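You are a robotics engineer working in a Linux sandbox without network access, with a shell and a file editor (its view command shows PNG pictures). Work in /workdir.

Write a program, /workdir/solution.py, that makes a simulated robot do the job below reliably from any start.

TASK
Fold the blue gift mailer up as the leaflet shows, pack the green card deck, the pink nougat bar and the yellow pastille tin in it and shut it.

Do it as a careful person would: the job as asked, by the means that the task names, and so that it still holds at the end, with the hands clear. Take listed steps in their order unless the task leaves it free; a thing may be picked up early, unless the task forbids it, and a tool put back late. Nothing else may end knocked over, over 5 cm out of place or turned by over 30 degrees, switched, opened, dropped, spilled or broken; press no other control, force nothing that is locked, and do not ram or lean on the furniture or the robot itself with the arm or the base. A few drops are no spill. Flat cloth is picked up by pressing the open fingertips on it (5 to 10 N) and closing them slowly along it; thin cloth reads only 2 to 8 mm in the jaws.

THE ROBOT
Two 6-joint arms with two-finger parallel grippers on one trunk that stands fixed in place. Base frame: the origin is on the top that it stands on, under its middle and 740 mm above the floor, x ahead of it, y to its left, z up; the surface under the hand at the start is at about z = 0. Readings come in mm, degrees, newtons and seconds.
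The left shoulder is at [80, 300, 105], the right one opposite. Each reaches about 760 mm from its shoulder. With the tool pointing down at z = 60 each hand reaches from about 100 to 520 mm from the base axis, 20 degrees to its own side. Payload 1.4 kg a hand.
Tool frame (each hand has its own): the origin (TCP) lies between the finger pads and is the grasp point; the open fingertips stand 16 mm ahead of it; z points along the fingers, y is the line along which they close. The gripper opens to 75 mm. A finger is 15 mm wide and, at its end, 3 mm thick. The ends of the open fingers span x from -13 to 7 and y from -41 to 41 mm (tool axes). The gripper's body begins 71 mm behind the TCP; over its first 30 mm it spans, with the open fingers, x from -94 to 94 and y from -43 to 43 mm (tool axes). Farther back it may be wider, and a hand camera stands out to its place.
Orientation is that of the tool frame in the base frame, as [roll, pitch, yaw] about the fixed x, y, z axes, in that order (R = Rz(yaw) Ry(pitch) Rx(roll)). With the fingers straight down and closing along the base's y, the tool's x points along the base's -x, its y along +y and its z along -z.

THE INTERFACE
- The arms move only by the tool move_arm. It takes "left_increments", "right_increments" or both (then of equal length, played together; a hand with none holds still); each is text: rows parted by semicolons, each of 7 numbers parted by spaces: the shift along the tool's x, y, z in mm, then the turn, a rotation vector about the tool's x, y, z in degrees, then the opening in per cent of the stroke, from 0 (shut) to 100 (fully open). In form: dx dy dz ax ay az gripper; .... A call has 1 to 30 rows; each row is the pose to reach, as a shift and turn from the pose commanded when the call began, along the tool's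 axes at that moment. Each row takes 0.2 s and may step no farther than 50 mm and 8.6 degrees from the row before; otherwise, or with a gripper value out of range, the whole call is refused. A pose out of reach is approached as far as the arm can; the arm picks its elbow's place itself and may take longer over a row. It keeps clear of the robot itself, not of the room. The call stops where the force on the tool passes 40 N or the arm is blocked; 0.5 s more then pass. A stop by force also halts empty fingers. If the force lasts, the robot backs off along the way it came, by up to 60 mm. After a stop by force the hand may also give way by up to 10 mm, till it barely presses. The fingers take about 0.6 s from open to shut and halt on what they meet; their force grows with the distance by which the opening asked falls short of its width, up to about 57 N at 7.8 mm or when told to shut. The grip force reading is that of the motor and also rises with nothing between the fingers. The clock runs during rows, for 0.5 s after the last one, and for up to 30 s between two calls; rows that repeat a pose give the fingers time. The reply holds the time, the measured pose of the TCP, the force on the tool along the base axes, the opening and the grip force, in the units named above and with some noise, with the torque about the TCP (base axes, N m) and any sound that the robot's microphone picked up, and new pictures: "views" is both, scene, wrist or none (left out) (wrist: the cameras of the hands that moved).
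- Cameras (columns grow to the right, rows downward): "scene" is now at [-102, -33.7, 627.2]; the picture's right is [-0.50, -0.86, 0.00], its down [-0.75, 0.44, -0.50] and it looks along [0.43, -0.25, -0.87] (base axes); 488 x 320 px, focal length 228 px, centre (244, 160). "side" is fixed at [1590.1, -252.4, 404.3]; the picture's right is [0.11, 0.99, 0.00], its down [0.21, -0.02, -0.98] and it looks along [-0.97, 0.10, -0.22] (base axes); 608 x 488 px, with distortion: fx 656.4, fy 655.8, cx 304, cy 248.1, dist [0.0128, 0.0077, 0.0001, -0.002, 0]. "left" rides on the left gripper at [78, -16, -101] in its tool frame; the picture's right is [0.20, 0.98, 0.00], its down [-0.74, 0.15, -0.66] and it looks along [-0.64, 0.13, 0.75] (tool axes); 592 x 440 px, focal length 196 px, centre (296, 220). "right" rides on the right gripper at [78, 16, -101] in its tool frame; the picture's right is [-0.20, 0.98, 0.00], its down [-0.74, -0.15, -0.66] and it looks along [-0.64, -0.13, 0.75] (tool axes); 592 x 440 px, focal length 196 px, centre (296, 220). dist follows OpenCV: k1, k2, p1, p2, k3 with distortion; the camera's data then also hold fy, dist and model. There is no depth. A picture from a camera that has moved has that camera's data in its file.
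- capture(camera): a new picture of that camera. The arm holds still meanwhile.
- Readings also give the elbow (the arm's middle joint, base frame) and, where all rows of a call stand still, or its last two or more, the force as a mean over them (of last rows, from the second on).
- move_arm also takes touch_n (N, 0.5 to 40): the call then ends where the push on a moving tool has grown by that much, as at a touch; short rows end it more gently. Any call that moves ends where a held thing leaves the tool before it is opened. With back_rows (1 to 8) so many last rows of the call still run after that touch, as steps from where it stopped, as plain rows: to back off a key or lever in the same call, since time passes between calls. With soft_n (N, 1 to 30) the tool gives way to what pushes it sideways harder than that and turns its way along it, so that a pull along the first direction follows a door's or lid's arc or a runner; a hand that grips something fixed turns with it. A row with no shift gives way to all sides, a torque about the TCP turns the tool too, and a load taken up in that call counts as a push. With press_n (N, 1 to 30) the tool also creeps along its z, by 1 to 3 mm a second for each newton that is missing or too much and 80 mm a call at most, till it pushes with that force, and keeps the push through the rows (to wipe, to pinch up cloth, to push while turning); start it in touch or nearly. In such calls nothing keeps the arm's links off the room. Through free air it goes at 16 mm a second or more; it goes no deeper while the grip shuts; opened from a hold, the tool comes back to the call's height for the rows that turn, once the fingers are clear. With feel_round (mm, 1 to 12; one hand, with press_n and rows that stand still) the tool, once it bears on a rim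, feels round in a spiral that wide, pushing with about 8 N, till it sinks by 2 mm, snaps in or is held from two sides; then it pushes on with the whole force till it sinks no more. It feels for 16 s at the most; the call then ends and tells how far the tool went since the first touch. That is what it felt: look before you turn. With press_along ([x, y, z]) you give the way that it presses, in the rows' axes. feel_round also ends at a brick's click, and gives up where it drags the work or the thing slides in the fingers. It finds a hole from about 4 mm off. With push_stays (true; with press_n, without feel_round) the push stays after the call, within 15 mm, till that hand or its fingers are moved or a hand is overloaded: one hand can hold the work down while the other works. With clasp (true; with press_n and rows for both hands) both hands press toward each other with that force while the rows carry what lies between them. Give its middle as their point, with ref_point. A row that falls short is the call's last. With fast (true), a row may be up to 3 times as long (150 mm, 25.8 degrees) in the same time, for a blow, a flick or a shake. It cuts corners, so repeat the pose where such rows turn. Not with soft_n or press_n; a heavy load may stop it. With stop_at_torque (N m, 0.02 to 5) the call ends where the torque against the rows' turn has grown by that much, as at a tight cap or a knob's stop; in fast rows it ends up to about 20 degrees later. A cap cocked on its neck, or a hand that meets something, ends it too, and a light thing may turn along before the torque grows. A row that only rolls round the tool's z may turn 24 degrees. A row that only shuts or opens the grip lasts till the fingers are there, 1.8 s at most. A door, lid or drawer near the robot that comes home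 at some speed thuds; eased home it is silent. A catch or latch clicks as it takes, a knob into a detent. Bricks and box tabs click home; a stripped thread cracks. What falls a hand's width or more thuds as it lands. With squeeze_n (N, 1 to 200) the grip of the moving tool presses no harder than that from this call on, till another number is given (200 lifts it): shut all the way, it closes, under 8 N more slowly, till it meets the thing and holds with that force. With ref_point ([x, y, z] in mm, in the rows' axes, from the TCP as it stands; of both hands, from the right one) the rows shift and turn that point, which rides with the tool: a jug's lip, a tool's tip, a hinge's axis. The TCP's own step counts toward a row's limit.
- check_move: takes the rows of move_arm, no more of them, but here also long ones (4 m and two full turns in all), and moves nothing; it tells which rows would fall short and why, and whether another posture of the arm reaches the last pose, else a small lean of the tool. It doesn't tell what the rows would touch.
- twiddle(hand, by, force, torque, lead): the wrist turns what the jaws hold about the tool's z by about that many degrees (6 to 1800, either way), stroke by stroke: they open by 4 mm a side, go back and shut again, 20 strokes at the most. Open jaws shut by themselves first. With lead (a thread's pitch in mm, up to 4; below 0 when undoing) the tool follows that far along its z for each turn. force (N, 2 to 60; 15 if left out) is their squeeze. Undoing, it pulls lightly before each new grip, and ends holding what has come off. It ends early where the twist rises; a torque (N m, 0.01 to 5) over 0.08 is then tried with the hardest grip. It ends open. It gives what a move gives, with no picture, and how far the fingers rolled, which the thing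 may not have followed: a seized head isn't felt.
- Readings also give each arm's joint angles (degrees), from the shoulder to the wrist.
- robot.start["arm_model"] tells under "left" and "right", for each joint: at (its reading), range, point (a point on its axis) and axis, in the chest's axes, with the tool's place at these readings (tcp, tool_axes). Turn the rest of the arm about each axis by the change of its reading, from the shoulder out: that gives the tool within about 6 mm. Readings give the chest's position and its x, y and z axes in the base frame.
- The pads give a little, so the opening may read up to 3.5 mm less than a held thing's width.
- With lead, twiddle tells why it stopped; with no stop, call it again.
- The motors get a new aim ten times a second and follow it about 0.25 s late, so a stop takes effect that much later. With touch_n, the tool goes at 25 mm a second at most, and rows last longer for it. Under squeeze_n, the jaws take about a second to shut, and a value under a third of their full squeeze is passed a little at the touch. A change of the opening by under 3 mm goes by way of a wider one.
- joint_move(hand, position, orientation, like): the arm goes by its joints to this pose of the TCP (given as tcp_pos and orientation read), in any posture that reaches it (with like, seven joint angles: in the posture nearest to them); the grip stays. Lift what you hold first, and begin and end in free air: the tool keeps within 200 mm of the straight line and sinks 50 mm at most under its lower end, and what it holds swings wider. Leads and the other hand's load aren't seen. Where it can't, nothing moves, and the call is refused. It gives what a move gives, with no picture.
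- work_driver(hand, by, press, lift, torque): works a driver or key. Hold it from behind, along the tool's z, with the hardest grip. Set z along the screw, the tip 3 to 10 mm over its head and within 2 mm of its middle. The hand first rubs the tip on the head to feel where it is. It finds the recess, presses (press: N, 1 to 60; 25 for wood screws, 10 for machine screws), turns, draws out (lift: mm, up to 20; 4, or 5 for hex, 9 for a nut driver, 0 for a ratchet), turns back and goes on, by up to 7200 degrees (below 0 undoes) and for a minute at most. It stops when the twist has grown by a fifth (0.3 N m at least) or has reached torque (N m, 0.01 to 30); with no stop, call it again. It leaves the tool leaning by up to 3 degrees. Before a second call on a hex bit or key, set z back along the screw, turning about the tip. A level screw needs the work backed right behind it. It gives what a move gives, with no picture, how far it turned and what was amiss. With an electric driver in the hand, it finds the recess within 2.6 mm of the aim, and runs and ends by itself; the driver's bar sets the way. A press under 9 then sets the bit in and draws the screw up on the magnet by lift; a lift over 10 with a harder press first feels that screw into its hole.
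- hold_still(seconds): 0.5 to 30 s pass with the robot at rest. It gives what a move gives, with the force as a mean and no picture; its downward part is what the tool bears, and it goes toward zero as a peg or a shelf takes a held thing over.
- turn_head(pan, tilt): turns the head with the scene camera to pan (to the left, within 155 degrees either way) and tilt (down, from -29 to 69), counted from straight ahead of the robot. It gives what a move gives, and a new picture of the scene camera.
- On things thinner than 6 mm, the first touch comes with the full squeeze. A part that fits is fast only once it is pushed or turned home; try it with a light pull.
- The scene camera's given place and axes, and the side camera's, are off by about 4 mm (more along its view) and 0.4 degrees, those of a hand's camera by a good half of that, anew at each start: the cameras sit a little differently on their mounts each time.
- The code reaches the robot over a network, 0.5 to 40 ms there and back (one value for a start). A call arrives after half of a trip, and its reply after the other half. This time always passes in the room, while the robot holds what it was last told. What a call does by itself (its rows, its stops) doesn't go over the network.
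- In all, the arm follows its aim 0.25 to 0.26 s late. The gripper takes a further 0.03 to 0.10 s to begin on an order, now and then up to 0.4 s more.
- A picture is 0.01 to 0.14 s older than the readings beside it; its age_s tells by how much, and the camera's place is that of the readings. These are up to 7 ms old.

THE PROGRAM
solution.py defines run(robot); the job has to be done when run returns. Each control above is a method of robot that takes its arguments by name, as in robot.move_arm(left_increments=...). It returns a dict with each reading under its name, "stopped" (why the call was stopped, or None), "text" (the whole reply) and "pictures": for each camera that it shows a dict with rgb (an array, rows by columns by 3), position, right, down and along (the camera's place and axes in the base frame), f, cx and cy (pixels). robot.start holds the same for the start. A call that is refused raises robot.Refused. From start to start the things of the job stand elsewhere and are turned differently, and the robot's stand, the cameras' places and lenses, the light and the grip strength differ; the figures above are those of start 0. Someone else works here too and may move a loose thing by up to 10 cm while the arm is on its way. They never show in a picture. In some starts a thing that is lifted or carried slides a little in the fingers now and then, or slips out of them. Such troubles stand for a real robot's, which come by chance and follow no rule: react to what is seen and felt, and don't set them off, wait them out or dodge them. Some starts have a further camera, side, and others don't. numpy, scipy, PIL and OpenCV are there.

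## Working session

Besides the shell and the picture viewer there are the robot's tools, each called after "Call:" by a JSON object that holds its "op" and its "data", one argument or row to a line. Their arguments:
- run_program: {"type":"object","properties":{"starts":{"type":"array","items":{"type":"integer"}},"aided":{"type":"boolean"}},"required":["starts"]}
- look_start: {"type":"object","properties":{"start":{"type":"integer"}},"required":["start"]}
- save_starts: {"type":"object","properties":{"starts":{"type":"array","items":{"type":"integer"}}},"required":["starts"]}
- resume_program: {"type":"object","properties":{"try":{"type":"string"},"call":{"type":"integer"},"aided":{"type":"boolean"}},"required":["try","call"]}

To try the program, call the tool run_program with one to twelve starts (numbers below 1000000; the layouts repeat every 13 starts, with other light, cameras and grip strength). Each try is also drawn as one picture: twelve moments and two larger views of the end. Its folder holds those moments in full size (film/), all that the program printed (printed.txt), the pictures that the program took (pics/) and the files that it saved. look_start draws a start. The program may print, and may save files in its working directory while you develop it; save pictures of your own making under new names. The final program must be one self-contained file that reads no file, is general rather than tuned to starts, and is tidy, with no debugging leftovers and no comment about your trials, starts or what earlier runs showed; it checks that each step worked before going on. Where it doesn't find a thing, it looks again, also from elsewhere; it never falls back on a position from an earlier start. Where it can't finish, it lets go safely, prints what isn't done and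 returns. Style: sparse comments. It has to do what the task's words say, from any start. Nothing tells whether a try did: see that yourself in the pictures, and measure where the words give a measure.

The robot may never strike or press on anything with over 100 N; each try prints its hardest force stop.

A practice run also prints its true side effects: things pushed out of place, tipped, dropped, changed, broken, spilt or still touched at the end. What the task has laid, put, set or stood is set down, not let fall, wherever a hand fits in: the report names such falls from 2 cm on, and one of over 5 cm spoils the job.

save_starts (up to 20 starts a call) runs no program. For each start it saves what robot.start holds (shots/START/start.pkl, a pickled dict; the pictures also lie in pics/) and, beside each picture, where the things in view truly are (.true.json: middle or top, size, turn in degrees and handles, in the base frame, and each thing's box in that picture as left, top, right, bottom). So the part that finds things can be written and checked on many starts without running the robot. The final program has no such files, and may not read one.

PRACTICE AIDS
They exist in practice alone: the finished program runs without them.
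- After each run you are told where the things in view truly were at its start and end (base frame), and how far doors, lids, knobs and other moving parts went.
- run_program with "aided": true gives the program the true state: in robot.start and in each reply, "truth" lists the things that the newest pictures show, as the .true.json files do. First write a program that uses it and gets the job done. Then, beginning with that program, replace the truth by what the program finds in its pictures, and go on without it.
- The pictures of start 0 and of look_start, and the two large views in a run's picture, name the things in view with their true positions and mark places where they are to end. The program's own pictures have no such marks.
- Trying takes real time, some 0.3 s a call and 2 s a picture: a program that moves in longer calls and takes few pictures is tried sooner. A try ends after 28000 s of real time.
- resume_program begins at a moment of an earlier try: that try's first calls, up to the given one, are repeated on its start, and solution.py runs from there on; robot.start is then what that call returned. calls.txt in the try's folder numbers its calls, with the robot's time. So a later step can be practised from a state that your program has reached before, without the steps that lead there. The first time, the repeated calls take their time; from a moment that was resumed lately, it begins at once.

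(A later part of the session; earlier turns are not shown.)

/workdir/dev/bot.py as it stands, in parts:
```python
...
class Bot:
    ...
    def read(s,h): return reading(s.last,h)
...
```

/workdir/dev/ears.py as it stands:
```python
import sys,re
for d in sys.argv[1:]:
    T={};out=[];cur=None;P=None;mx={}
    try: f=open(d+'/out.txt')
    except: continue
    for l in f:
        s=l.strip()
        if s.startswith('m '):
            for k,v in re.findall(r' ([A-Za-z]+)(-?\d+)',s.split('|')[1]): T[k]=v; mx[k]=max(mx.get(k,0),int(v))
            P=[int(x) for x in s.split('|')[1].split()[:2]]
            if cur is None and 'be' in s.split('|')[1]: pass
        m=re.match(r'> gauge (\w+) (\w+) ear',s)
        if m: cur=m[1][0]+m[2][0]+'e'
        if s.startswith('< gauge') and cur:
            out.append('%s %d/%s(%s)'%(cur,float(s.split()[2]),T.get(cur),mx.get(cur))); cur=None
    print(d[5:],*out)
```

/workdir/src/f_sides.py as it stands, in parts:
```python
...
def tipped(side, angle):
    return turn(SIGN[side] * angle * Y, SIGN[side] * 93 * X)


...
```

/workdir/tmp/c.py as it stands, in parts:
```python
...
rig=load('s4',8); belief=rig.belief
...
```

```bash
cd /workdir; cat rs; cat mk; rm -rf tmp/src_1930; cp -r src tmp/src_1930; ./mk final; wc solution.py; awk 'length>120{print FILENAME": "FNR}' solution.py; grep -n 'truth\|open(\|pickle\|print(\|import ' solution.py; python -c "import ast;ast.parse(open('solution.py').read())"; python -m pyflakes solution.py 2>&1 | head
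```

```text
#!/usr/bin/env python
"""replica run: rs seed [first [last]] [k=v sim options] ; film via ./film"""
import sys,os,glob,pickle
os.environ['OMP_NUM_THREADS']=os.environ['OPENBLAS_NUM_THREADS']='1'
sys.path.insert(0,'/workdir/dev'); import sim
sim.cv2.setNumThreads(1)
a=[x for x in sys.argv[1:] if '=' not in x]; kw={k:v if k=='x' else eval(v) for k,v in(x.split('=') for x in sys.argv[1:] if '=' in x)}
seed=int(a[0]); first=int(a[1]) if a[1:] else 0; last=int(a[2]) if a[2:] else 99; d=f'/workdir/tmp/s{seed}'; os.makedirs(d,exist_ok=True)
G={}
for f in sorted(glob.glob('/workdir/src/*.py'))+([kw.pop('x')] if 'x' in kw else [])+['/workdir/dev/trace.py']: exec(compile(open(f).read(),f,'exec'),G)
G['DEV'].update(dir=d,first=first,last=last,moves=kw.pop('moves',0),tries=kw.pop('tries',0))
if first:
    s=sim.Sim.__new__(sim.Sim); s.__dict__=pickle.load(open(f'{d}/sim{first}.pkl','rb')); s.__dict__.update(kw); s.start=s.reply(); G['DEV']['state']=open(f'{d}/state{first}.pkl','rb').read()
else:
    for f in glob.glob(d+'/*'): os.remove(f)
    s=sim.Sim(seed,**{k:kw.pop(k) for k in('err','mu','mut','jit') if k in kw}); s.__dict__.update(kw)
s.film=[s.d.time,.2]; s.frames=[]; G['run'](s); pickle.dump(s.__dict__,open(d+'/end.pkl','wb'))
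#!/usr/bin/env python
"""mk [final | first last [rundir]] [at=call] [x=extra.py] [moves=1]"""
import sys,glob,pickle
a=[x for x in sys.argv[1:] if '=' not in x]; kw=dict(x.split('=') for x in sys.argv[1:] if '=' in x)
s=''.join(open(f).read() for f in sorted(glob.glob('/workdir/src/*.py')))
if a!=['final']:
    s+=(open(kw['x']).read() if 'x' in kw else '')+open('/workdir/dev/trace.py').read()+f"DEV.update(first={a[0]},last={a[1]},moves={kw.get('moves',0)},tries={kw.get('tries',0)})\n"
    if a[2:]:
        d=f'/workdir/runs/{a[2]}'
        if 'at' in kw:
            n=int(kw['at']); st=max((x for x in(pickle.load(open(f,'rb')) for f in glob.glob(d+'/state*.pkl')) if x['n']<=n),key=lambda x:x['n'])
            for r in pickle.load(open(d+'/log.pkl','rb')):
                if r['n']>n: break
                st['belief']['mean']=r['mean']; st.update(n=r['n'],asked=r['asked'],openings=r.get('openings') or {h:r[h+'_opening'] for h in('left','right')},**r.get('more',{}))
                if r['cov'] is not None: st['belief']['cov']=r['cov'].astype(float)
        else: st=pickle.load(open(f'{d}/state{a[0]}.pkl','rb'))
        s+=f"DEV['state']={pickle.dumps(st)!r}\n"; print('resume at call',st['n'])
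open('/workdir/solution.py','w').write(s)
  2563  15301 123357 solution.py
7:import contextlib
8:import itertools
9:import re
10:import time
11:from collections import Counter, namedtuple
13:import cv2
14:import numpy as np
15:from numpy.linalg import inv, norm
16:from scipy import ndimage
17:from scipy.optimize import minimize
18:from scipy.spatial.transform import Rotation
1297:def footprint(rig):
1310:        shared = parking_places(rig, name, BETWEEN_HANDS, footprint(rig))
1318:    park(rig, hand, parking_places(rig, rig.loads[hand], rig.pose(hand), rig.work_areas + footprint(rig)))
2562:            print(f"Stopped because {mishap}. Not done: " + "; ".join(stage.name for stage in STAGES[index:]))
python3.13: No module named pyflakes
```

```bash
cd /workdir; cat > tmp/x_refold.py <<'E'
_sus=set_up_side
def set_up_side(rig,hand,braced):
    rig.tipped.add(hand); return _sus(rig,hand,braced)
E
cp -r tmp/s4 tmp/s4_keep; cp -r tmp/s11 tmp/s11_keep; time ./batch "6 7 tries=2 moves=1 x=tmp/x_refold.py" 4 11; N=5 ./sum 4 11;  python dev/ears.py tmp/s4 tmp/s11; cat tmp/b4.log tmp/b11.log | tail -5
```

```text
4: 7 call 430 t687 cpu55 ALL DONE
11: 7 call 418 t659 cpu31 ALL DONE
4 rbe 88/89(151) rfe 91/89(152) lbe 87/89(151) lfe 108/91(155)
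11 rbe 88/88(151) rfe 96/88(150) lbe 88/90(153) lfe 80/97(156) lfe 108/97(157)
real	4m10.276s
user	5m53.273s
sys	0m0.970s
```

Call:
{"op": "run_program", "data": {
  "starts": [141,142,143,144,145,146,147,148,149,150,151,152]
}}

```text
start 141: the program ran to its end; ended at 1428 s after 659 calls; force stops 1, the hardest at 44 N; side effects: none; picture: runs/088_start141/film.png
truly, at the start (base frame, mm): blue gift mailer middle [185.0, 198.0, 2.0], turned -91.0 degrees; green card deck middle [435.0, 529.0, 8.0], turned 139.0 degrees; blue gift mailer inside top [189.0, 198.0, 3.0], turned -91.0 degrees; pink nougat bar middle [271.0, -62.0, 8.0], turned -112.0 degrees; yellow pastille tin middle [122.0, -116.0, 8.0], turned 124.0 degrees; blue gift mailer left lid wing middle [367.0, 303.0, 2.0], turned to 0.0 degrees (shut 90.0, open 0.0); blue gift mailer lid middle [365.0, 194.0, 2.0], turned to -0.0 degrees (shut 90.0, open 0.0); mailer leaflet middle [428.0, -171.0, 133.0], turned -91.0 degrees; blue gift mailer tuck flap middle [450.0, 192.0, 2.0], turned to -0.0 degrees (shut 90.0, open 0.0); blue gift mailer left back ear middle [277.0, 310.0, 2.0], turned to 0.0 degrees (shut 90.0, open 0.0); blue gift mailer back wall middle [276.0, 196.0, 2.0], turned to -0.0 degrees (shut 90.0, open 0.0); blue gift mailer left outer wall middle [188.0, 328.0, 2.0], turned to -0.0 degrees (shut 90.0, open 0.0); blue gift mailer right lid wing middle [362.0, 85.0, 2.0], turned to 0.0 degrees (shut 90.0, open 0.0); blue gift mailer left wall top middle [189.0, 368.0, 2.0], turned to 0.0 degrees (shut 90.0, open 0.0); blue gift mailer left inner wall middle [190.0, 407.0, 2.0], turned to 0.0 degrees (shut 90.0, open 0.0); blue gift mailer right back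 ear middle [272.0, 82.0, 2.0], turned to 0.0 degrees (shut 90.0, open 0.0)
truly, at the end (base frame, mm): blue gift mailer middle [232.0, 21.0, 2.0], turned -91.0 degrees; green card deck middle [237.0, 24.0, 11.0], turned 89.0 degrees; blue gift mailer inside top [236.0, 21.0, 3.0], turned -91.0 degrees; pink nougat bar middle [236.0, 21.0, 27.0], turned -91.0 degrees; yellow pastille tin middle [235.0, 23.0, 43.0], turned 90.0 degrees; mailer leaflet middle [427.0, -173.0, 133.0], turned -91.0 degrees; blue gift mailer left wall top middle [233.0, 111.0, 75.0], turned to 90.4 degrees (shut 90.0, open 0.0); blue gift mailer left outer wall middle [233.0, 114.0, 38.0], turned to 89.6 degrees (shut 90.0, open 0.0); blue gift mailer left front ear middle [200.0, 111.0, 39.0], turned to 89.4 degrees (shut 90.0, open 0.0); blue gift mailer left back ear middle [263.0, 110.0, 36.0], turned to 89.5 degrees (shut 90.0, open 0.0); blue gift mailer left inner wall middle [233.0, 107.0, 39.0], turned to 89.0 degrees (shut 90.0, open 0.0); blue gift mailer left lid wing middle [235.0, 103.0, 47.0], turned to 89.2 degrees (shut 90.0, open 0.0); blue gift mailer right wall top middle [231.0, -70.0, 75.0], turned to 90.0 degrees (shut 90.0, open 0.0); blue gift mailer right outer wall middle [230.0, -73.0, 38.0], turned to 89.6 degrees (shut 90.0, open 0.0); blue gift mailer right back ear middle [260.0, -70.0, 36.0], turned to 89.5 degrees (shut 90.0, open 0.0); blue gift mailer right front ear middle [197.0, -69.0, 39.0], turned to 89.4 degrees (shut 90.0, open 0.0)
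truly, parts that move: blue gift mailer left lid wing turns from 90 (shut) to 0 (open) degrees: 0 at the start, -1.4 to 102.8 on the way, 89.2 at the end; blue gift mailer lid turns from 90 (shut) to 0 (open) degrees: -0 at the start, -2 to 89.9 on the way, 89.9 at the end; blue gift mailer tuck flap turns from 90 (shut) to 0 (open) degrees: -0 at the start, -0 to 102.6 on the way, 89.4 at the end; blue gift mailer left back ear turns from 90 (shut) to 0 (open) degrees: 0 at the start, -0.2 to 152.4 on the way, 89.5 at the end; blue gift mailer back wall turns from 90 (shut) to 0 (open) degrees: -0 at the start, -0 to 134.3 on the way, 91.1 at the end; blue gift mailer left outer wall turns from 90 (shut) to 0 (open) degrees: -0 at the start, -0 to 90.3 on the way, 89.6 at the end; blue gift mailer right lid wing turns from 90 (shut) to 0 (open) degrees: 0 at the start, -0.1 to 107.5 on the way, 89.2 at the end; blue gift mailer left wall top turns from 90 (shut) to 0 (open) degrees: 0 at the start, -0.2 to 95 on the way, 90.4 at the end

start 142: the program ran to its end; ended at 918 s after 451 calls; force stops 0; side effects: none; picture: runs/088_start142/film.png
truly, at the start (base frame, mm): blue gift mailer middle [407.0, -212.0, 2.0], turned 111.0 degrees; green card deck middle [445.0, -538.0, 8.0], turned -100.0 degrees; blue gift mailer inside top [403.0, -213.0, 3.0], turned 111.0 degrees; pink nougat bar middle [96.0, -104.0, 8.0], turned -167.0 degrees; yellow pastille tin middle [235.0, 76.0, 8.0], turned 101.0 degrees; blue gift mailer left back ear middle [365.0, -350.0, 2.0], turned to 0.0 degrees (shut 90.0, open 0.0); blue gift mailer left outer wall middle [454.0, -333.0, 2.0], turned to -0.0 degrees (shut 90.0, open 0.0); blue gift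 mailer back wall middle [322.0, -245.0, 2.0], turned to -0.0 degrees (shut 90.0, open 0.0); blue gift mailer left wall top middle [468.0, -370.0, 2.0], turned to 0.0 degrees (shut 90.0, open 0.0); blue gift mailer left front ear middle [531.0, -286.0, 2.0], turned to -0.0 degrees (shut 90.0, open 0.0); blue gift mailer left inner wall middle [482.0, -407.0, 2.0], turned to 0.0 degrees (shut 90.0, open 0.0); blue gift mailer left lid wing middle [279.0, -378.0, 2.0], turned to 0.0 degrees (shut 90.0, open 0.0); blue gift mailer front wall middle [491.0, -179.0, 2.0], turned to -0.0 degrees (shut 90.0, open 0.0); blue gift mailer lid middle [239.0, -277.0, 2.0], turned to -0.0 degrees (shut 90.0, open 0.0); blue gift mailer right back ear middle [282.0, -138.0, 2.0], turned to 0.0 degrees (shut 90.0, open 0.0); blue gift mailer right outer wall middle [360.0, -91.0, 2.0], turned to -0.0 degrees (shut 90.0, open 0.0)
truly, at the end (base frame, mm): blue gift mailer middle [260.0, 7.0, 2.0], turned -95.0 degrees; green card deck middle [259.0, 11.0, 11.0], turned -95.0 degrees; blue gift mailer inside top [264.0, 7.0, 3.0], turned -95.0 degrees; pink nougat bar middle [257.0, 8.0, 27.0], turned -95.0 degrees; yellow pastille tin middle [258.0, 11.0, 43.0], turned 85.0 degrees; blue gift mailer left wall top middle [268.0, 97.0, 75.0], turned to 89.1 degrees (shut 90.0, open 0.0); blue gift mailer left front ear middle [234.0, 100.0, 39.0], turned to 89.6 degrees (shut 90.0, open 0.0); blue gift mailer left outer wall middle [268.0, 100.0, 38.0], turned to 89.6 degrees (shut 90.0, open 0.0); blue gift mailer right wall top middle [252.0, -83.0, 75.0], turned to 88.9 degrees (shut 90.0, open 0.0); blue gift mailer left inner wall middle [268.0, 93.0, 39.0], turned to 90.4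 degrees (shut 90.0, open 0.0); blue gift mailer left lid wing middle [269.0, 89.0, 46.0], turned to 89.2 degrees (shut 90.0, open 0.0); blue gift mailer left back ear middle [297.0, 94.0, 36.0], turned to 89.5 degrees (shut 90.0, open 0.0); blue gift mailer right outer wall middle [252.0, -86.0, 38.0], turned to 89.6 degrees (shut 90.0, open 0.0); blue gift mailer right back ear middle [281.0, -85.0, 36.0], turned to 89.5 degrees (shut 90.0, open 0.0); blue gift mailer right front ear middle [218.0, -79.0, 39.0], turned to 89.6 degrees (shut 90.0, open 0.0); blue gift mailer right inner wall middle [252.0, -79.0, 39.0], turned to 90.6 degrees (shut 90.0, open 0.0)
truly, parts that move: blue gift mailer left back ear turns from 90 (shut) to 0 (open) degrees: 0 at the start, 0 to 155.6 on the way, 89.5 at the end; blue gift mailer left outer wall turns from 90 (shut) to 0 (open) degrees: -0 at the start, -0 to 90.4 on the way, 89.6 at the end; blue gift mailer back wall turns from 90 (shut) to 0 (open) degrees: -0 at the start, -0 to 134.2 on the way, 91 at the end; blue gift mailer left wall top turns from 90 (shut) to 0 (open) degrees: 0 at the start, -0.1 to 96.2 on the way, 89.1 at the end; blue gift mailer left front ear turns from 90 (shut) to 0 (open) degrees: -0 at the start, -2.3 to 171.1 on the way, 89.6 at the end; blue gift mailer left inner wall turns from 90 (shut) to 0 (open) degrees: 0 at the start, -0.1 to 110.2 on the way, 90.4 at the end; blue gift mailer left lid wing turns from 90 (shut) to 0 (open) degrees: 0 at the start, -0.8 to 117.6 on the way, 89.2 at the end; blue gift mailer front wall turns from 90 (shut) to 0 (open) degrees: -0 at the start, -0 to 135.7 on the way, 83.6 at the end

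start 143: the program ran to its end; ended at 895 s after 450 calls; force stops 1, the hardest at 42 N; side effects: none; picture: runs/088_start143/film.png
truly, at the start (base frame, mm): blue gift mailer middle [360.0, -104.0, 2.0], turned 152.0 degrees; green card deck middle [375.0, -514.0, 8.0], turned 117.0 degrees; blue gift mailer inside top [358.0, -108.0, 3.0], turned 152.0 degrees; pink nougat bar middle [83.0, -114.0, 8.0], turned 102.0 degrees; yellow pastille tin middle [129.0, 108.0, 8.0], turned 101.0 degrees; blue gift mailer left lid wing middle [371.0, -314.0, 2.0], turned to 0.0 degrees (shut 90.0, open 0.0); blue gift mailer left back ear middle [418.0, -237.0, 2.0], turned to 0.0 degrees (shut 90.0, open 0.0); blue gift mailer lid middle [275.0, -262.0, 2.0], turned to -0.0 degrees (shut 90.0, open 0.0); blue gift mailer back wall middle [317.0, -184.0, 2.0], turned to -0.0 degrees (shut 90.0, open 0.0); blue gift mailer left outer wall middle [475.0, -166.0, 2.0], turned to -0.0 degrees (shut 90.0, open 0.0); blue gift mailer left wall top middle [510.0, -185.0, 2.0], turned to 0.0 degrees (shut 90.0, open 0.0); blue gift mailer tuck flap middle [235.0, -337.0, 2.0], turned to -0.0 degrees (shut 90.0, open 0.0); blue gift mailer left inner wall middle [544.0, -204.0, 2.0], turned to 0.0 degrees (shut 90.0, open 0.0); blue gift mailer right lid wing middle [179.0, -210.0, 2.0], turned to 0.0 degrees (shut 90.0, open 0.0); blue gift mailer left front ear middle [503.0, -80.0, 2.0], turned to -0.0 degrees (shut 90.0, open 0.0); blue gift mailer right back ear middle [218.0, -129.0, 2.0], turned to 0.0 degrees (shut 90.0, open 0.0)
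truly, at the end (base frame, mm): blue gift mailer middle [263.0, 14.0, 2.0], turned -92.0 degrees; green card deck middle [268.0, 15.0, 11.0], turned -93.0 degrees; blue gift mailer inside top [267.0, 14.0, 3.0], turned -92.0 degrees; pink nougat bar middle [266.0, 14.0, 27.0], turned 88.0 degrees; yellow pastille tin middle [266.0, 13.0, 43.0], turned 88.0 degrees; blue gift mailer left wall top middle [267.0, 104.0, 75.0], turned to 88.1 degrees (shut 90.0, open 0.0); blue gift mailer left outer wall middle [267.0, 108.0, 38.0], turned to 89.6 degrees (shut 90.0, open 0.0); blue gift mailer left front ear middle [233.0, 106.0, 39.0], turned to 89.5 degrees (shut 90.0, open 0.0); blue gift mailer left inner wall middle [267.0, 101.0, 39.0], turned to 91.4 degrees (shut 90.0, open 0.0); blue gift mailer left lid wing middle [268.0, 97.0, 47.0], turned to 89.2 degrees (shut 90.0, open 0.0); blue gift mailer left back ear middle [296.0, 103.0, 36.0], turned to 89.5 degrees (shut 90.0, open 0.0); blue gift mailer right wall top middle [259.0, -76.0, 75.0], turned to 89.4 degrees (shut 90.0, open 0.0); blue gift mailer right outer wall middle [259.0, -79.0, 38.0], turned to 89.6 degrees (shut 90.0, open 0.0); blue gift mailer right front ear middle [225.0, -74.0, 39.0], turned to 89.5 degrees (shut 90.0, open 0.0); blue gift mailer right back ear middle [288.0, -77.0, 36.0], turned to 89.5 degrees (shut 90.0, open 0.0); blue gift mailer right inner wall middle [259.0, -72.0, 39.0], turned to 90.0 degrees (shut 90.0, open 0.0)
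truly, parts that move: blue gift mailer left lid wing turns from 90 (shut) to 0 (open) degrees: 0 at the start, -1.5 to 126.1 on the way, 89.2 at the end; blue gift mailer left back ear turns from 90 (shut) to 0 (open) degrees: 0 at the start, 0 to 153.3 on the way, 89.5 at the end; blue gift mailer lid turns from 90 (shut) to 0 (open) degrees: -0 at the start, -1.9 to 89.2 on the way, 89.2 at the end; blue gift mailer back wall turns from 90 (shut) to 0 (open) degrees: -0 at the start, -0 to 132.4 on the way, 91 at the end; blue gift mailer left outer wall turns from 90 (shut) to 0 (open) degrees: -0 at the start, -0 to 90.7 on the way, 89.6 at the end; blue gift mailer left wall top turns from 90 (shut) to 0 (open) degrees: 0 at the start, 0 to 93.1 on the way, 88.1 at the end; blue gift mailer tuck flap turns from 90 (shut) to 0 (open) degrees: -0 at the start, -0 to 103.7 on the way, 90 at the end; blue gift mailer left inner wall turns from 90 (shut) to 0 (open) degrees: 0 at the start, -0.1 to 109.8 on the way, 91.4 at the end

start 144: the program ran to its end; ended at 1017 s after 463 calls; force stops 0; side effects: none; picture: runs/088_start144/film.png
truly, at the start (base frame, mm): blue gift mailer middle [204.0, 161.0, 2.0], turned -116.0 degrees; green card deck middle [165.0, 418.0, 8.0], turned -43.0 degrees; blue gift mailer inside top [207.0, 160.0, 3.0], turned -116.0 degrees; pink nougat bar middle [259.0, -103.0, 8.0], turned 157.0 degrees; yellow pastille tin middle [199.0, -248.0, 8.0], turned -22.0 degrees; mailer leaflet middle [438.0, -273.0, 133.0], turned -89.0 degrees; blue gift mailer left back ear middle [334.0, 224.0, 2.0], turned to 0.0 degrees (shut 90.0, open 0.0); blue gift mailer left inner wall middle [296.0, 349.0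, 2.0], turned to 0.0 degrees (shut 90.0, open 0.0); blue gift mailer left lid wing middle [412.0, 180.0, 2.0], turned to 0.0 degrees (shut 90.0, open 0.0); blue gift mailer left wall top middle [279.0, 314.0, 2.0], turned to 0.0 degrees (shut 90.0, open 0.0); blue gift mailer left outer wall middle [261.0, 278.0, 2.0], turned to -0.0 degrees (shut 90.0, open 0.0); blue gift mailer back wall middle [285.0, 121.0, 2.0], turned to -0.0 degrees (shut 90.0, open 0.0); blue gift mailer lid middle [365.0, 82.0, 2.0], turned to -0.0 degrees (shut 90.0, open 0.0); blue gift mailer left front ear middle [174.0, 303.0, 2.0], turned to -0.0 degrees (shut 90.0, open 0.0); blue gift mailer tuck flap middle [441.0, 44.0, 2.0], turned to -0.0 degrees (shut 90.0, open 0.0); blue gift mailer right lid wing middle [316.0, -16.0, 2.0], turned to 0.0 degrees (shut 90.0, open 0.0)
truly, at the end (base frame, mm): blue gift mailer middle [229.0, -8.0, 2.0], turned -91.0 degrees; green card deck middle [230.0, -9.0, 11.0], turned 90.0 degrees; pink nougat bar middle [230.0, -9.0, 27.0], turned 89.0 degrees; yellow pastille tin middle [231.0, -9.0, 43.0], turned 89.0 degrees; mailer leaflet middle [438.0, -273.0, 133.0], turned -89.0 degrees; blue gift mailer right wall top middle [228.0, -99.0, 75.0], turned to 87.6 degrees (shut 90.0, open 0.0); blue gift mailer right outer wall middle [228.0, -102.0, 38.0], turned to 89.6 degrees (shut 90.0, open 0.0); blue gift mailer right back ear middle [257.0, -99.0, 36.0], turned to 89.5 degrees (shut 90.0, open 0.0); blue gift mailer right inner wall middle [228.0, -95.0, 39.0], turned to 91.9 degrees (shut 90.0, open 0.0); blue gift mailer right front ear middle [194.0, -98.0, 39.0], turned to 89.5 degrees (shut 90.0, open 0.0); blue gift mailer right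 lid wing middle [230.0, -91.0, 47.0], turned to 89.2 degrees (shut 90.0, open 0.0); blue gift mailer left wall top middle [230.0, 82.0, 75.0], turned to 88.1 degrees (shut 90.0, open 0.0); blue gift mailer left outer wall middle [230.0, 85.0, 38.0], turned to 89.6 degrees (shut 90.0, open 0.0); blue gift mailer left back ear middle [259.0, 81.0, 36.0], turned to 89.5 degrees (shut 90.0, open 0.0); blue gift mailer left front ear middle [195.0, 82.0, 39.0], turned to 89.5 degrees (shut 90.0, open 0.0); blue gift mailer left inner wall middle [230.0, 78.0, 39.0], turned to 91.3 degrees (shut 90.0, open 0.0)
truly, parts that move: blue gift mailer left back ear turns from 90 (shut) to 0 (open) degrees: 0 at the start, -0.2 to 154.6 on the way, 89.5 at the end; blue gift mailer left inner wall turns from 90 (shut) to 0 (open) degrees: 0 at the start, 0 to 110.2 on the way, 91.3 at the end; blue gift mailer left lid wing turns from 90 (shut) to 0 (open) degrees: 0 at the start, -1.2 to 119.7 on the way, 89.2 at the end; blue gift mailer left wall top turns from 90 (shut) to 0 (open) degrees: 0 at the start, -0.2 to 93.5 on the way, 88.1 at the end; blue gift mailer left outer wall turns from 90 (shut) to 0 (open) degrees: -0 at the start, -0 to 90.5 on the way, 89.6 at the end; blue gift mailer back wall turns from 90 (shut) to 0 (open) degrees: -0 at the start, -0 to 134.3 on the way, 90.5 at the end; blue gift mailer lid turns from 90 (shut) to 0 (open) degrees: -0 at the start, -1 to 90 on the way, 90 at the end; blue gift mailer left front ear turns from 90 (shut) to 0 (open) degrees: -0 at the start, -0.1 to 164.2 on the way, 89.5 at the end

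start 145: the program ran to its end; ended at 1058 s after 474 calls; force stops 0; side effects: none; picture: runs/088_start145/film.png
truly, at the start (base frame, mm): blue gift mailer middle [138.0, 109.0, 2.0], turned -103.0 degrees; green card deck middle [327.0, 320.0, 8.0], turned 88.0 degrees; blue gift mailer inside top [142.0, 108.0, 3.0], turned -103.0 degrees; pink nougat bar middle [215.0, -153.0, 8.0], turned -93.0 degrees; yellow pastille tin middle [241.0, -318.0, 8.0], turned -44.0 degrees; mailer leaflet middle [434.0, -320.0, 133.0], turned -90.0 degrees; blue gift mailer left lid wing middle [337.0, 175.0, 2.0], turned to 0.0 degrees (shut 90.0, open 0.0); blue gift mailer left back ear middle [251.0, 200.0, 2.0], turned to 0.0 degrees (shut 90.0, open 0.0); blue gift mailer left inner wall middle [186.0, 313.0, 2.0], turned to 0.0 degrees (shut 90.0, open 0.0); blue gift mailer left wall top middle [177.0, 275.0, 2.0], turned to 0.0 degrees (shut 90.0, open 0.0); blue gift mailer left outer wall middle [168.0, 236.0, 2.0], turned to -0.0 degrees (shut 90.0, open 0.0); blue gift mailer lid middle [313.0, 68.0, 2.0], turned to -0.0 degrees (shut 90.0, open 0.0); blue gift mailer tuck flap middle [396.0, 49.0, 2.0], turned to -0.0 degrees (shut 90.0, open 0.0); blue gift mailer right lid wing middle [287.0, -38.0, 2.0], turned to 0.0 degrees (shut 90.0, open 0.0); blue gift mailer back wall middle [226.0, 89.0, 2.0], turned to -0.0 degrees (shut 90.0, open 0.0); blue gift mailer right back ear middle [199.0, -22.0, 2.0], turned to 0.0 degrees (shut 90.0, open 0.0)
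truly, at the end (base frame, mm): blue gift mailer middle [239.0, -13.0, 2.0], turned -89.0 degrees; green card deck middle [242.0, -12.0, 11.0], turned 91.0 degrees; pink nougat bar middle [243.0, -13.0, 27.0], turned -89.0 degrees; yellow pastille tin middle [243.0, -14.0, 43.0], turned 91.0 degrees; mailer leaflet middle [434.0, -320.0, 133.0], turned -90.0 degrees; blue gift mailer right wall top middle [241.0, -103.0, 75.0], turned to 89.5 degrees (shut 90.0, open 0.0); blue gift mailer right outer wall middle [241.0, -106.0, 38.0], turned to 89.6 degrees (shut 90.0, open 0.0); blue gift mailer right back ear middle [270.0, -102.0, 36.0], turned to 89.5 degrees (shut 90.0, open 0.0); blue gift mailer right inner wall middle [241.0, -99.0, 39.0], turned to 89.9 degrees (shut 90.0, open 0.0); blue gift mailer left wall top middle [237.0, 78.0, 75.0], turned to 88.4 degrees (shut 90.0, open 0.0); oak napkin tray middle [210.0, 685.0, 18.0], turned -90.0 degrees; blue gift mailer left outer wall middle [236.0, 81.0, 38.0], turned to 89.6 degrees (shut 90.0, open 0.0); blue gift mailer left back ear middle [266.0, 78.0, 36.0], turned to 89.5 degrees (shut 90.0, open 0.0); blue gift mailer left front ear middle [203.0, 77.0, 39.0], turned to 89.5 degrees (shut 90.0, open 0.0); blue gift mailer left inner wall middle [237.0, 74.0, 39.0], turned to 91.0 degrees (shut 90.0, open 0.0); blue gift mailer left lid wing middle [238.0, 70.0, 46.0], turned to 89.2 degrees (shut 90.0, open 0.0)
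truly, parts that move: blue gift mailer left lid wing turns from 90 (shut) to 0 (open) degrees: 0 at the start, -0.2 to 105.3 on the way, 89.2 at the end; blue gift mailer left back ear turns from 90 (shut) to 0 (open) degrees: 0 at the start, 0 to 149.1 on the way, 89.5 at the end; blue gift mailer left inner wall turns from 90 (shut) to 0 (open) degrees: 0 at the start, 0 to 110 on the way, 91 at the end; blue gift mailer left wall top turns from 90 (shut) to 0 (open) degrees: 0 at the start, -0.1 to 92.9 on the way, 88.4 at the end; blue gift mailer left outer wall turns from 90 (shut) to 0 (open) degrees: -0 at the start, -0 to 90.5 on the way, 89.6 at the end; blue gift mailer lid turns from 90 (shut) to 0 (open) degrees: -0 at the start, -0.2 to 90.1 on the way, 90.1 at the end; blue gift mailer tuck flap turns from 90 (shut) to 0 (open) degrees: -0 at the start, -0 to 103.6 on the way, 89.2 at the end; blue gift mailer right lid wing turns from 90 (shut) to 0 (open) degrees: 0 at the start, 0 to 111.1 on the way, 89.2 at the end

start 146: the program ran to its end; ended at 974 s after 461 calls; force stops 0; side effects: none; picture: runs/088_start146/film.png
truly, at the start (base frame, mm): blue gift mailer middle [184.0, 52.0, 2.0], turned -112.0 degrees; green card deck middle [422.0, 190.0, 8.0], turned 55.0 degrees; blue gift mailer inside top [188.0, 50.0, 3.0], turned -112.0 degrees; pink nougat bar middle [229.0, -412.0, 8.0], turned 85.0 degrees; yellow pastille tin middle [254.0, -214.0, 8.0], turned 125.0 degrees; mailer leaflet middle [428.0, -342.0, 133.0], turned -94.0 degrees; blue gift mailer left inner wall middle [262.0, 246.0, 2.0], turned to 0.0 degrees (shut 90.0, open 0.0); blue gift mailer left wall top middle [248.0, 209.0,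 2.0], turned to 0.0 degrees (shut 90.0, open 0.0); blue gift mailer right lid wing middle [309.0, -116.0, 2.0], turned to 0.0 degrees (shut 90.0, open 0.0); blue gift mailer left back ear middle [309.0, 124.0, 2.0], turned to 0.0 degrees (shut 90.0, open 0.0); blue gift mailer left outer wall middle [233.0, 172.0, 2.0], turned to -0.0 degrees (shut 90.0, open 0.0); blue gift mailer left lid wing middle [391.0, 86.0, 2.0], turned to 0.0 degrees (shut 90.0, open 0.0); blue gift mailer right back ear middle [224.0, -87.0, 2.0], turned to 0.0 degrees (shut 90.0, open 0.0); blue gift mailer right inner wall middle [106.0, -142.0, 2.0], turned to 0.0 degrees (shut 90.0, open 0.0); blue gift mailer right wall top middle [121.0, -106.0, 2.0], turned to 0.0 degrees (shut 90.0, open 0.0); blue gift mailer left front ear middle [144.0, 191.0, 2.0], turned to -0.0 degrees (shut 90.0, open 0.0)
truly, at the end (base frame, mm): blue gift mailer middle [234.0, 15.0, 2.0], turned -91.0 degrees; green card deck middle [237.0, 17.0, 11.0], turned 88.0 degrees; blue gift mailer inside top [238.0, 15.0, 3.0], turned -91.0 degrees; pink nougat bar middle [235.0, 15.0, 27.0], turned 88.0 degrees; yellow pastille tin middle [237.0, 16.0, 43.0], turned 88.0 degrees; mailer leaflet middle [428.0, -342.0, 133.0], turned -94.0 degrees; blue gift mailer left wall top middle [237.0, 105.0, 75.0], turned to 89.3 degrees (shut 90.0, open 0.0); oak napkin tray middle [210.0, 635.0, 18.0], turned -90.0 degrees; blue gift mailer left outer wall middle [237.0, 109.0, 38.0], turned to 89.6 degrees (shut 90.0, open 0.0); blue gift mailer left front ear middle [203.0, 106.0, 39.0], turned to 89.4 degrees (shut 90.0, open 0.0); blue gift mailer left back ear middle [266.0, 104.0, 36.0], turned to 89.5 degrees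 (shut 90.0, open 0.0); blue gift mailer left inner wall middle [236.0, 101.0, 39.0], turned to 90.1 degrees (shut 90.0, open 0.0); blue gift mailer left lid wing middle [238.0, 97.0, 46.0], turned to 89.2 degrees (shut 90.0, open 0.0); blue gift mailer right wall top middle [232.0, -75.0, 75.0], turned to 89.1 degrees (shut 90.0, open 0.0); blue gift mailer right outer wall middle [232.0, -78.0, 38.0], turned to 89.6 degrees (shut 90.0, open 0.0); blue gift mailer right back ear middle [262.0, -76.0, 36.0], turned to 89.5 degrees (shut 90.0, open 0.0)
truly, parts that move: blue gift mailer left inner wall turns from 90 (shut) to 0 (open) degrees: 0 at the start, 0 to 110.1 on the way, 90.1 at the end; blue gift mailer left wall top turns from 90 (shut) to 0 (open) degrees: 0 at the start, -0.1 to 97.4 on the way, 89.3 at the end; blue gift mailer right lid wing turns from 90 (shut) to 0 (open) degrees: 0 at the start, 0 to 116.1 on the way, 89.2 at the end; blue gift mailer left back ear turns from 90 (shut) to 0 (open) degrees: 0 at the start, 0 to 151.8 on the way, 89.5 at the end; blue gift mailer left outer wall turns from 90 (shut) to 0 (open) degrees: -0 at the start, -0.1 to 90.3 on the way, 89.6 at the end; blue gift mailer left lid wing turns from 90 (shut) to 0 (open) degrees: 0 at the start, -1.7 to 100.9 on the way, 89.2 at the end; blue gift mailer right back ear turns from 90 (shut) to 0 (open) degrees: 0 at the start, 0 to 155.1 on the way, 89.5 at the end; blue gift mailer right inner wall turns from 90 (shut) to 0 (open) degrees: 0 at the start, 0 to 109.6 on the way, 90.4 at the end

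start 147: the program ran to its end; ended at 1166 s after 509 calls; force stops 0; side effects: none; picture: runs/088_start147/film.png
truly, at the start (base frame, mm): blue gift mailer middle [137.0, 129.0, 2.0], turned -70.0 degrees; green card deck middle [243.0, 428.0, 8.0], turned -38.0 degrees; blue gift mailer inside top [141.0, 131.0, 3.0], turned -70.0 degrees; pink nougat bar middle [67.0, -133.0, 8.0], turned -150.0 degrees; yellow pastille tin middle [231.0, -175.0, 8.0], turned -99.0 degrees; blue gift mailer tuck flap middle [386.0, 219.0, 2.0], turned to -0.0 degrees (shut 90.0, open 0.0); blue gift mailer left lid wing middle [268.0, 293.0, 2.0], turned to 0.0 degrees (shut 90.0, open 0.0); blue gift mailer lid middle [306.0, 190.0, 2.0], turned to -0.0 degrees (shut 90.0, open 0.0); mailer leaflet middle [390.0, -204.0, 133.0], turned -89.0 degrees; blue gift mailer right lid wing middle [342.0, 88.0, 2.0], turned to 0.0 degrees (shut 90.0, open 0.0); blue gift mailer left back ear middle [182.0, 267.0, 2.0], turned to 0.0 degrees (shut 90.0, open 0.0); blue gift mailer back wall middle [222.0, 160.0, 2.0], turned to -0.0 degrees (shut 90.0, open 0.0); blue gift mailer right back ear middle [259.0, 52.0, 2.0], turned to 0.0 degrees (shut 90.0, open 0.0); blue gift mailer left outer wall middle [93.0, 252.0, 2.0], turned to -0.0 degrees (shut 90.0, open 0.0); blue gift mailer right inner wall middle [208.0, -67.0, 2.0], turned to 0.0 degrees (shut 90.0, open 0.0); blue gift mailer left inner wall middle [66.0, 326.0, 2.0], turned to 0.0 degrees (shut 90.0, open 0.0)
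truly, at the end (base frame, mm): blue gift mailer middle [210.0, -2.0, 2.0], turned -87.0 degrees; green card deck middle [213.0, -4.0, 11.0], turned 93.0 degrees; blue gift mailer inside top [214.0, -2.0, 3.0], turned -87.0 degrees; pink nougat bar middle [214.0, -22.0, 27.0], turned -86.0 degrees; yellow pastille tin middle [212.0, -6.0, 43.0], turned -88.0 degrees; mailer leaflet middle [390.0, -204.0, 133.0], turned -89.0 degrees; blue gift mailer right wall top middle [214.0, -93.0, 75.0], turned to 88.0 degrees (shut 90.0, open 0.0); blue gift mailer left wall top middle [205.0, 88.0, 75.0], turned to 89.7 degrees (shut 90.0, open 0.0); blue gift mailer right outer wall middle [214.0, -96.0, 38.0], turned to 89.6 degrees (shut 90.0, open 0.0); blue gift mailer left outer wall middle [205.0, 91.0, 38.0], turned to 89.6 degrees (shut 90.0, open 0.0); blue gift mailer left back ear middle [234.0, 89.0, 36.0], turned to 89.5 degrees (shut 90.0, open 0.0); blue gift mailer right front ear middle [180.0, -94.0, 39.0], turned to 89.4 degrees (shut 90.0, open 0.0); blue gift mailer right inner wall middle [214.0, -89.0, 39.0], turned to 91.5 degrees (shut 90.0, open 0.0); blue gift mailer right lid wing middle [214.0, -85.0, 47.0], turned to 89.2 degrees (shut 90.0, open 0.0); blue gift mailer left inner wall middle [205.0, 84.0, 39.0], turned to 89.7 degrees (shut 90.0, open 0.0); blue gift mailer left lid wing middle [206.0, 80.0, 47.0], turned to 89.2 degrees (shut 90.0, open 0.0)
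truly, parts that move: blue gift mailer tuck flap turns from 90 (shut) to 0 (open) degrees: -0 at the start, -0 to 102.8 on the way, 90.2 at the end; blue gift mailer left lid wing turns from 90 (shut) to 0 (open) degrees: 0 at the start, -0.5 to 109.2 on the way, 89.2 at the end; blue gift mailer lid turns from 90 (shut) to 0 (open) degrees: -0 at the start, -0.2 to 89 on the way, 89 at the end; blue gift mailer right lid wing turns from 90 (shut) to 0 (open) degrees: 0 at the start, -0.1 to 108.5 on the way, 89.2 at the end; blue gift mailer left back ear turns from 90 (shut) to 0 (open) degrees: 0 at the start, -0.9 to 151.8 on the way, 89.5 at the end; blue gift mailer back wall turns from 90 (shut) to 0 (open) degrees: -0 at the start, -0 to 134.9 on the way, 91 at the end; blue gift mailer right back ear turns from 90 (shut) to 0 (open) degrees: 0 at the start, -0.9 to 157.2 on the way, 89.4 at the end; blue gift mailer left outer wall turns from 90 (shut) to 0 (open) degrees: -0 at the start, -0 to 90.3 on the way, 89.6 at the end

start 148: the program ran to its end; ended at 1018 s after 507 calls; force stops 0; side effects: none; picture: runs/088_start148/film.png
truly, at the start (base frame, mm): blue gift mailer middle [385.0, -266.0, 2.0], turned 123.0 degrees; green card deck middle [439.0, -570.0, 8.0], turned -36.0 degrees; blue gift mailer inside top [382.0, -268.0, 3.0], turned 123.0 degrees; pink nougat bar middle [117.0, -105.0, 8.0], turned -119.0 degrees; yellow pastille tin middle [157.0, 43.0, 8.0], turned 11.0 degrees; blue gift mailer back wall middle [309.0, -316.0, 2.0], turned to -0.0 degrees (shut 90.0, open 0.0); blue gift mailer left outer wall middle [456.0, -375.0, 2.0], turned to -0.0 degrees (shut 90.0, open 0.0); blue gift mailer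 front wall middle [461.0, -217.0, 2.0], turned to -0.0 degrees (shut 90.0, open 0.0); blue gift mailer left back ear middle [373.0, -410.0, 2.0], turned to 0.0 degrees (shut 90.0, open 0.0); blue gift mailer left front ear middle [522.0, -313.0, 2.0], turned to -0.0 degrees (shut 90.0, open 0.0); blue gift mailer left wall top middle [478.0, -408.0, 2.0], turned to 0.0 degrees (shut 90.0, open 0.0); blue gift mailer right outer wall middle [314.0, -157.0, 2.0], turned to -0.0 degrees (shut 90.0, open 0.0); blue gift mailer right back ear middle [248.0, -219.0, 2.0], turned to 0.0 degrees (shut 90.0, open 0.0); blue gift mailer left inner wall middle [499.0, -441.0, 2.0], turned to 0.0 degrees (shut 90.0, open 0.0); blue gift mailer right front ear middle [397.0, -122.0, 2.0], turned to -0.0 degrees (shut 90.0, open 0.0); blue gift mailer lid middle [235.0, -364.0, 2.0], turned to -0.0 degrees (shut 90.0, open 0.0)
truly, at the end (base frame, mm): blue gift mailer middle [251.0, 4.0, 2.0], turned -89.0 degrees; green card deck middle [252.0, 2.0, 11.0], turned 92.0 degrees; blue gift mailer inside top [255.0, 4.0, 3.0], turned -89.0 degrees; pink nougat bar middle [250.0, 4.0, 27.0], turned 90.0 degrees; yellow pastille tin middle [255.0, -1.0, 43.0], turned -89.0 degrees; blue gift mailer right wall top middle [253.0, -86.0, 75.0], turned to 88.4 degrees (shut 90.0, open 0.0); blue gift mailer left wall top middle [249.0, 94.0, 75.0], turned to 89.6 degrees (shut 90.0, open 0.0); blue gift mailer right outer wall middle [253.0, -89.0, 38.0], turned to 89.6 degrees (shut 90.0, open 0.0); blue gift mailer left outer wall middle [248.0, 98.0, 38.0], turned to 89.6 degrees (shut 90.0, open 0.0); blue gift mailer right front ear middle [219.0, -87.0, 39.0], turned to 89.4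 degrees (shut 90.0, open 0.0); blue gift mailer left front ear middle [215.0, 93.0, 39.0], turned to 89.5 degrees (shut 90.0, open 0.0); blue gift mailer right inner wall middle [253.0, -82.0, 39.0], turned to 91.0 degrees (shut 90.0, open 0.0); blue gift mailer left back ear middle [279.0, 95.0, 37.0], turned to 89.5 degrees (shut 90.0, open 0.0); blue gift mailer right back ear middle [283.0, -85.0, 37.0], turned to 89.5 degrees (shut 90.0, open 0.0); blue gift mailer right lid wing middle [256.0, -78.0, 46.0], turned to 89.2 degrees (shut 90.0, open 0.0); blue gift mailer left inner wall middle [249.0, 91.0, 39.0], turned to 89.8 degrees (shut 90.0, open 0.0)
truly, parts that move: blue gift mailer back wall turns from 90 (shut) to 0 (open) degrees: -0 at the start, -0 to 133.5 on the way, 89.9 at the end; blue gift mailer left outer wall turns from 90 (shut) to 0 (open) degrees: -0 at the start, -0 to 90.5 on the way, 89.6 at the end; blue gift mailer front wall turns from 90 (shut) to 0 (open) degrees: -0 at the start, -0 to 135.8 on the way, 83.6 at the end; blue gift mailer left back ear turns from 90 (shut) to 0 (open) degrees: 0 at the start, 0 to 154.8 on the way, 89.5 at the end; blue gift mailer left front ear turns from 90 (shut) to 0 (open) degrees: -0 at the start, -2.5 to 164.1 on the way, 89.5 at the end; blue gift mailer left wall top turns from 90 (shut) to 0 (open) degrees: 0 at the start, -0.1 to 91.2 on the way, 89.6 at the end; blue gift mailer right outer wall turns from 90 (shut) to 0 (open) degrees: -0 at the start, -0 to 90.4 on the way, 89.6 at the end; blue gift mailer right back ear turns from 90 (shut) to 0 (open) degrees: 0 at the start, 0 to 155.1 on the way, 89.5 at the end

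start 149: the program ran to its end; ended at 926 s after 454 calls; force stops 0; side effects: none; picture: runs/088_start149/film.png
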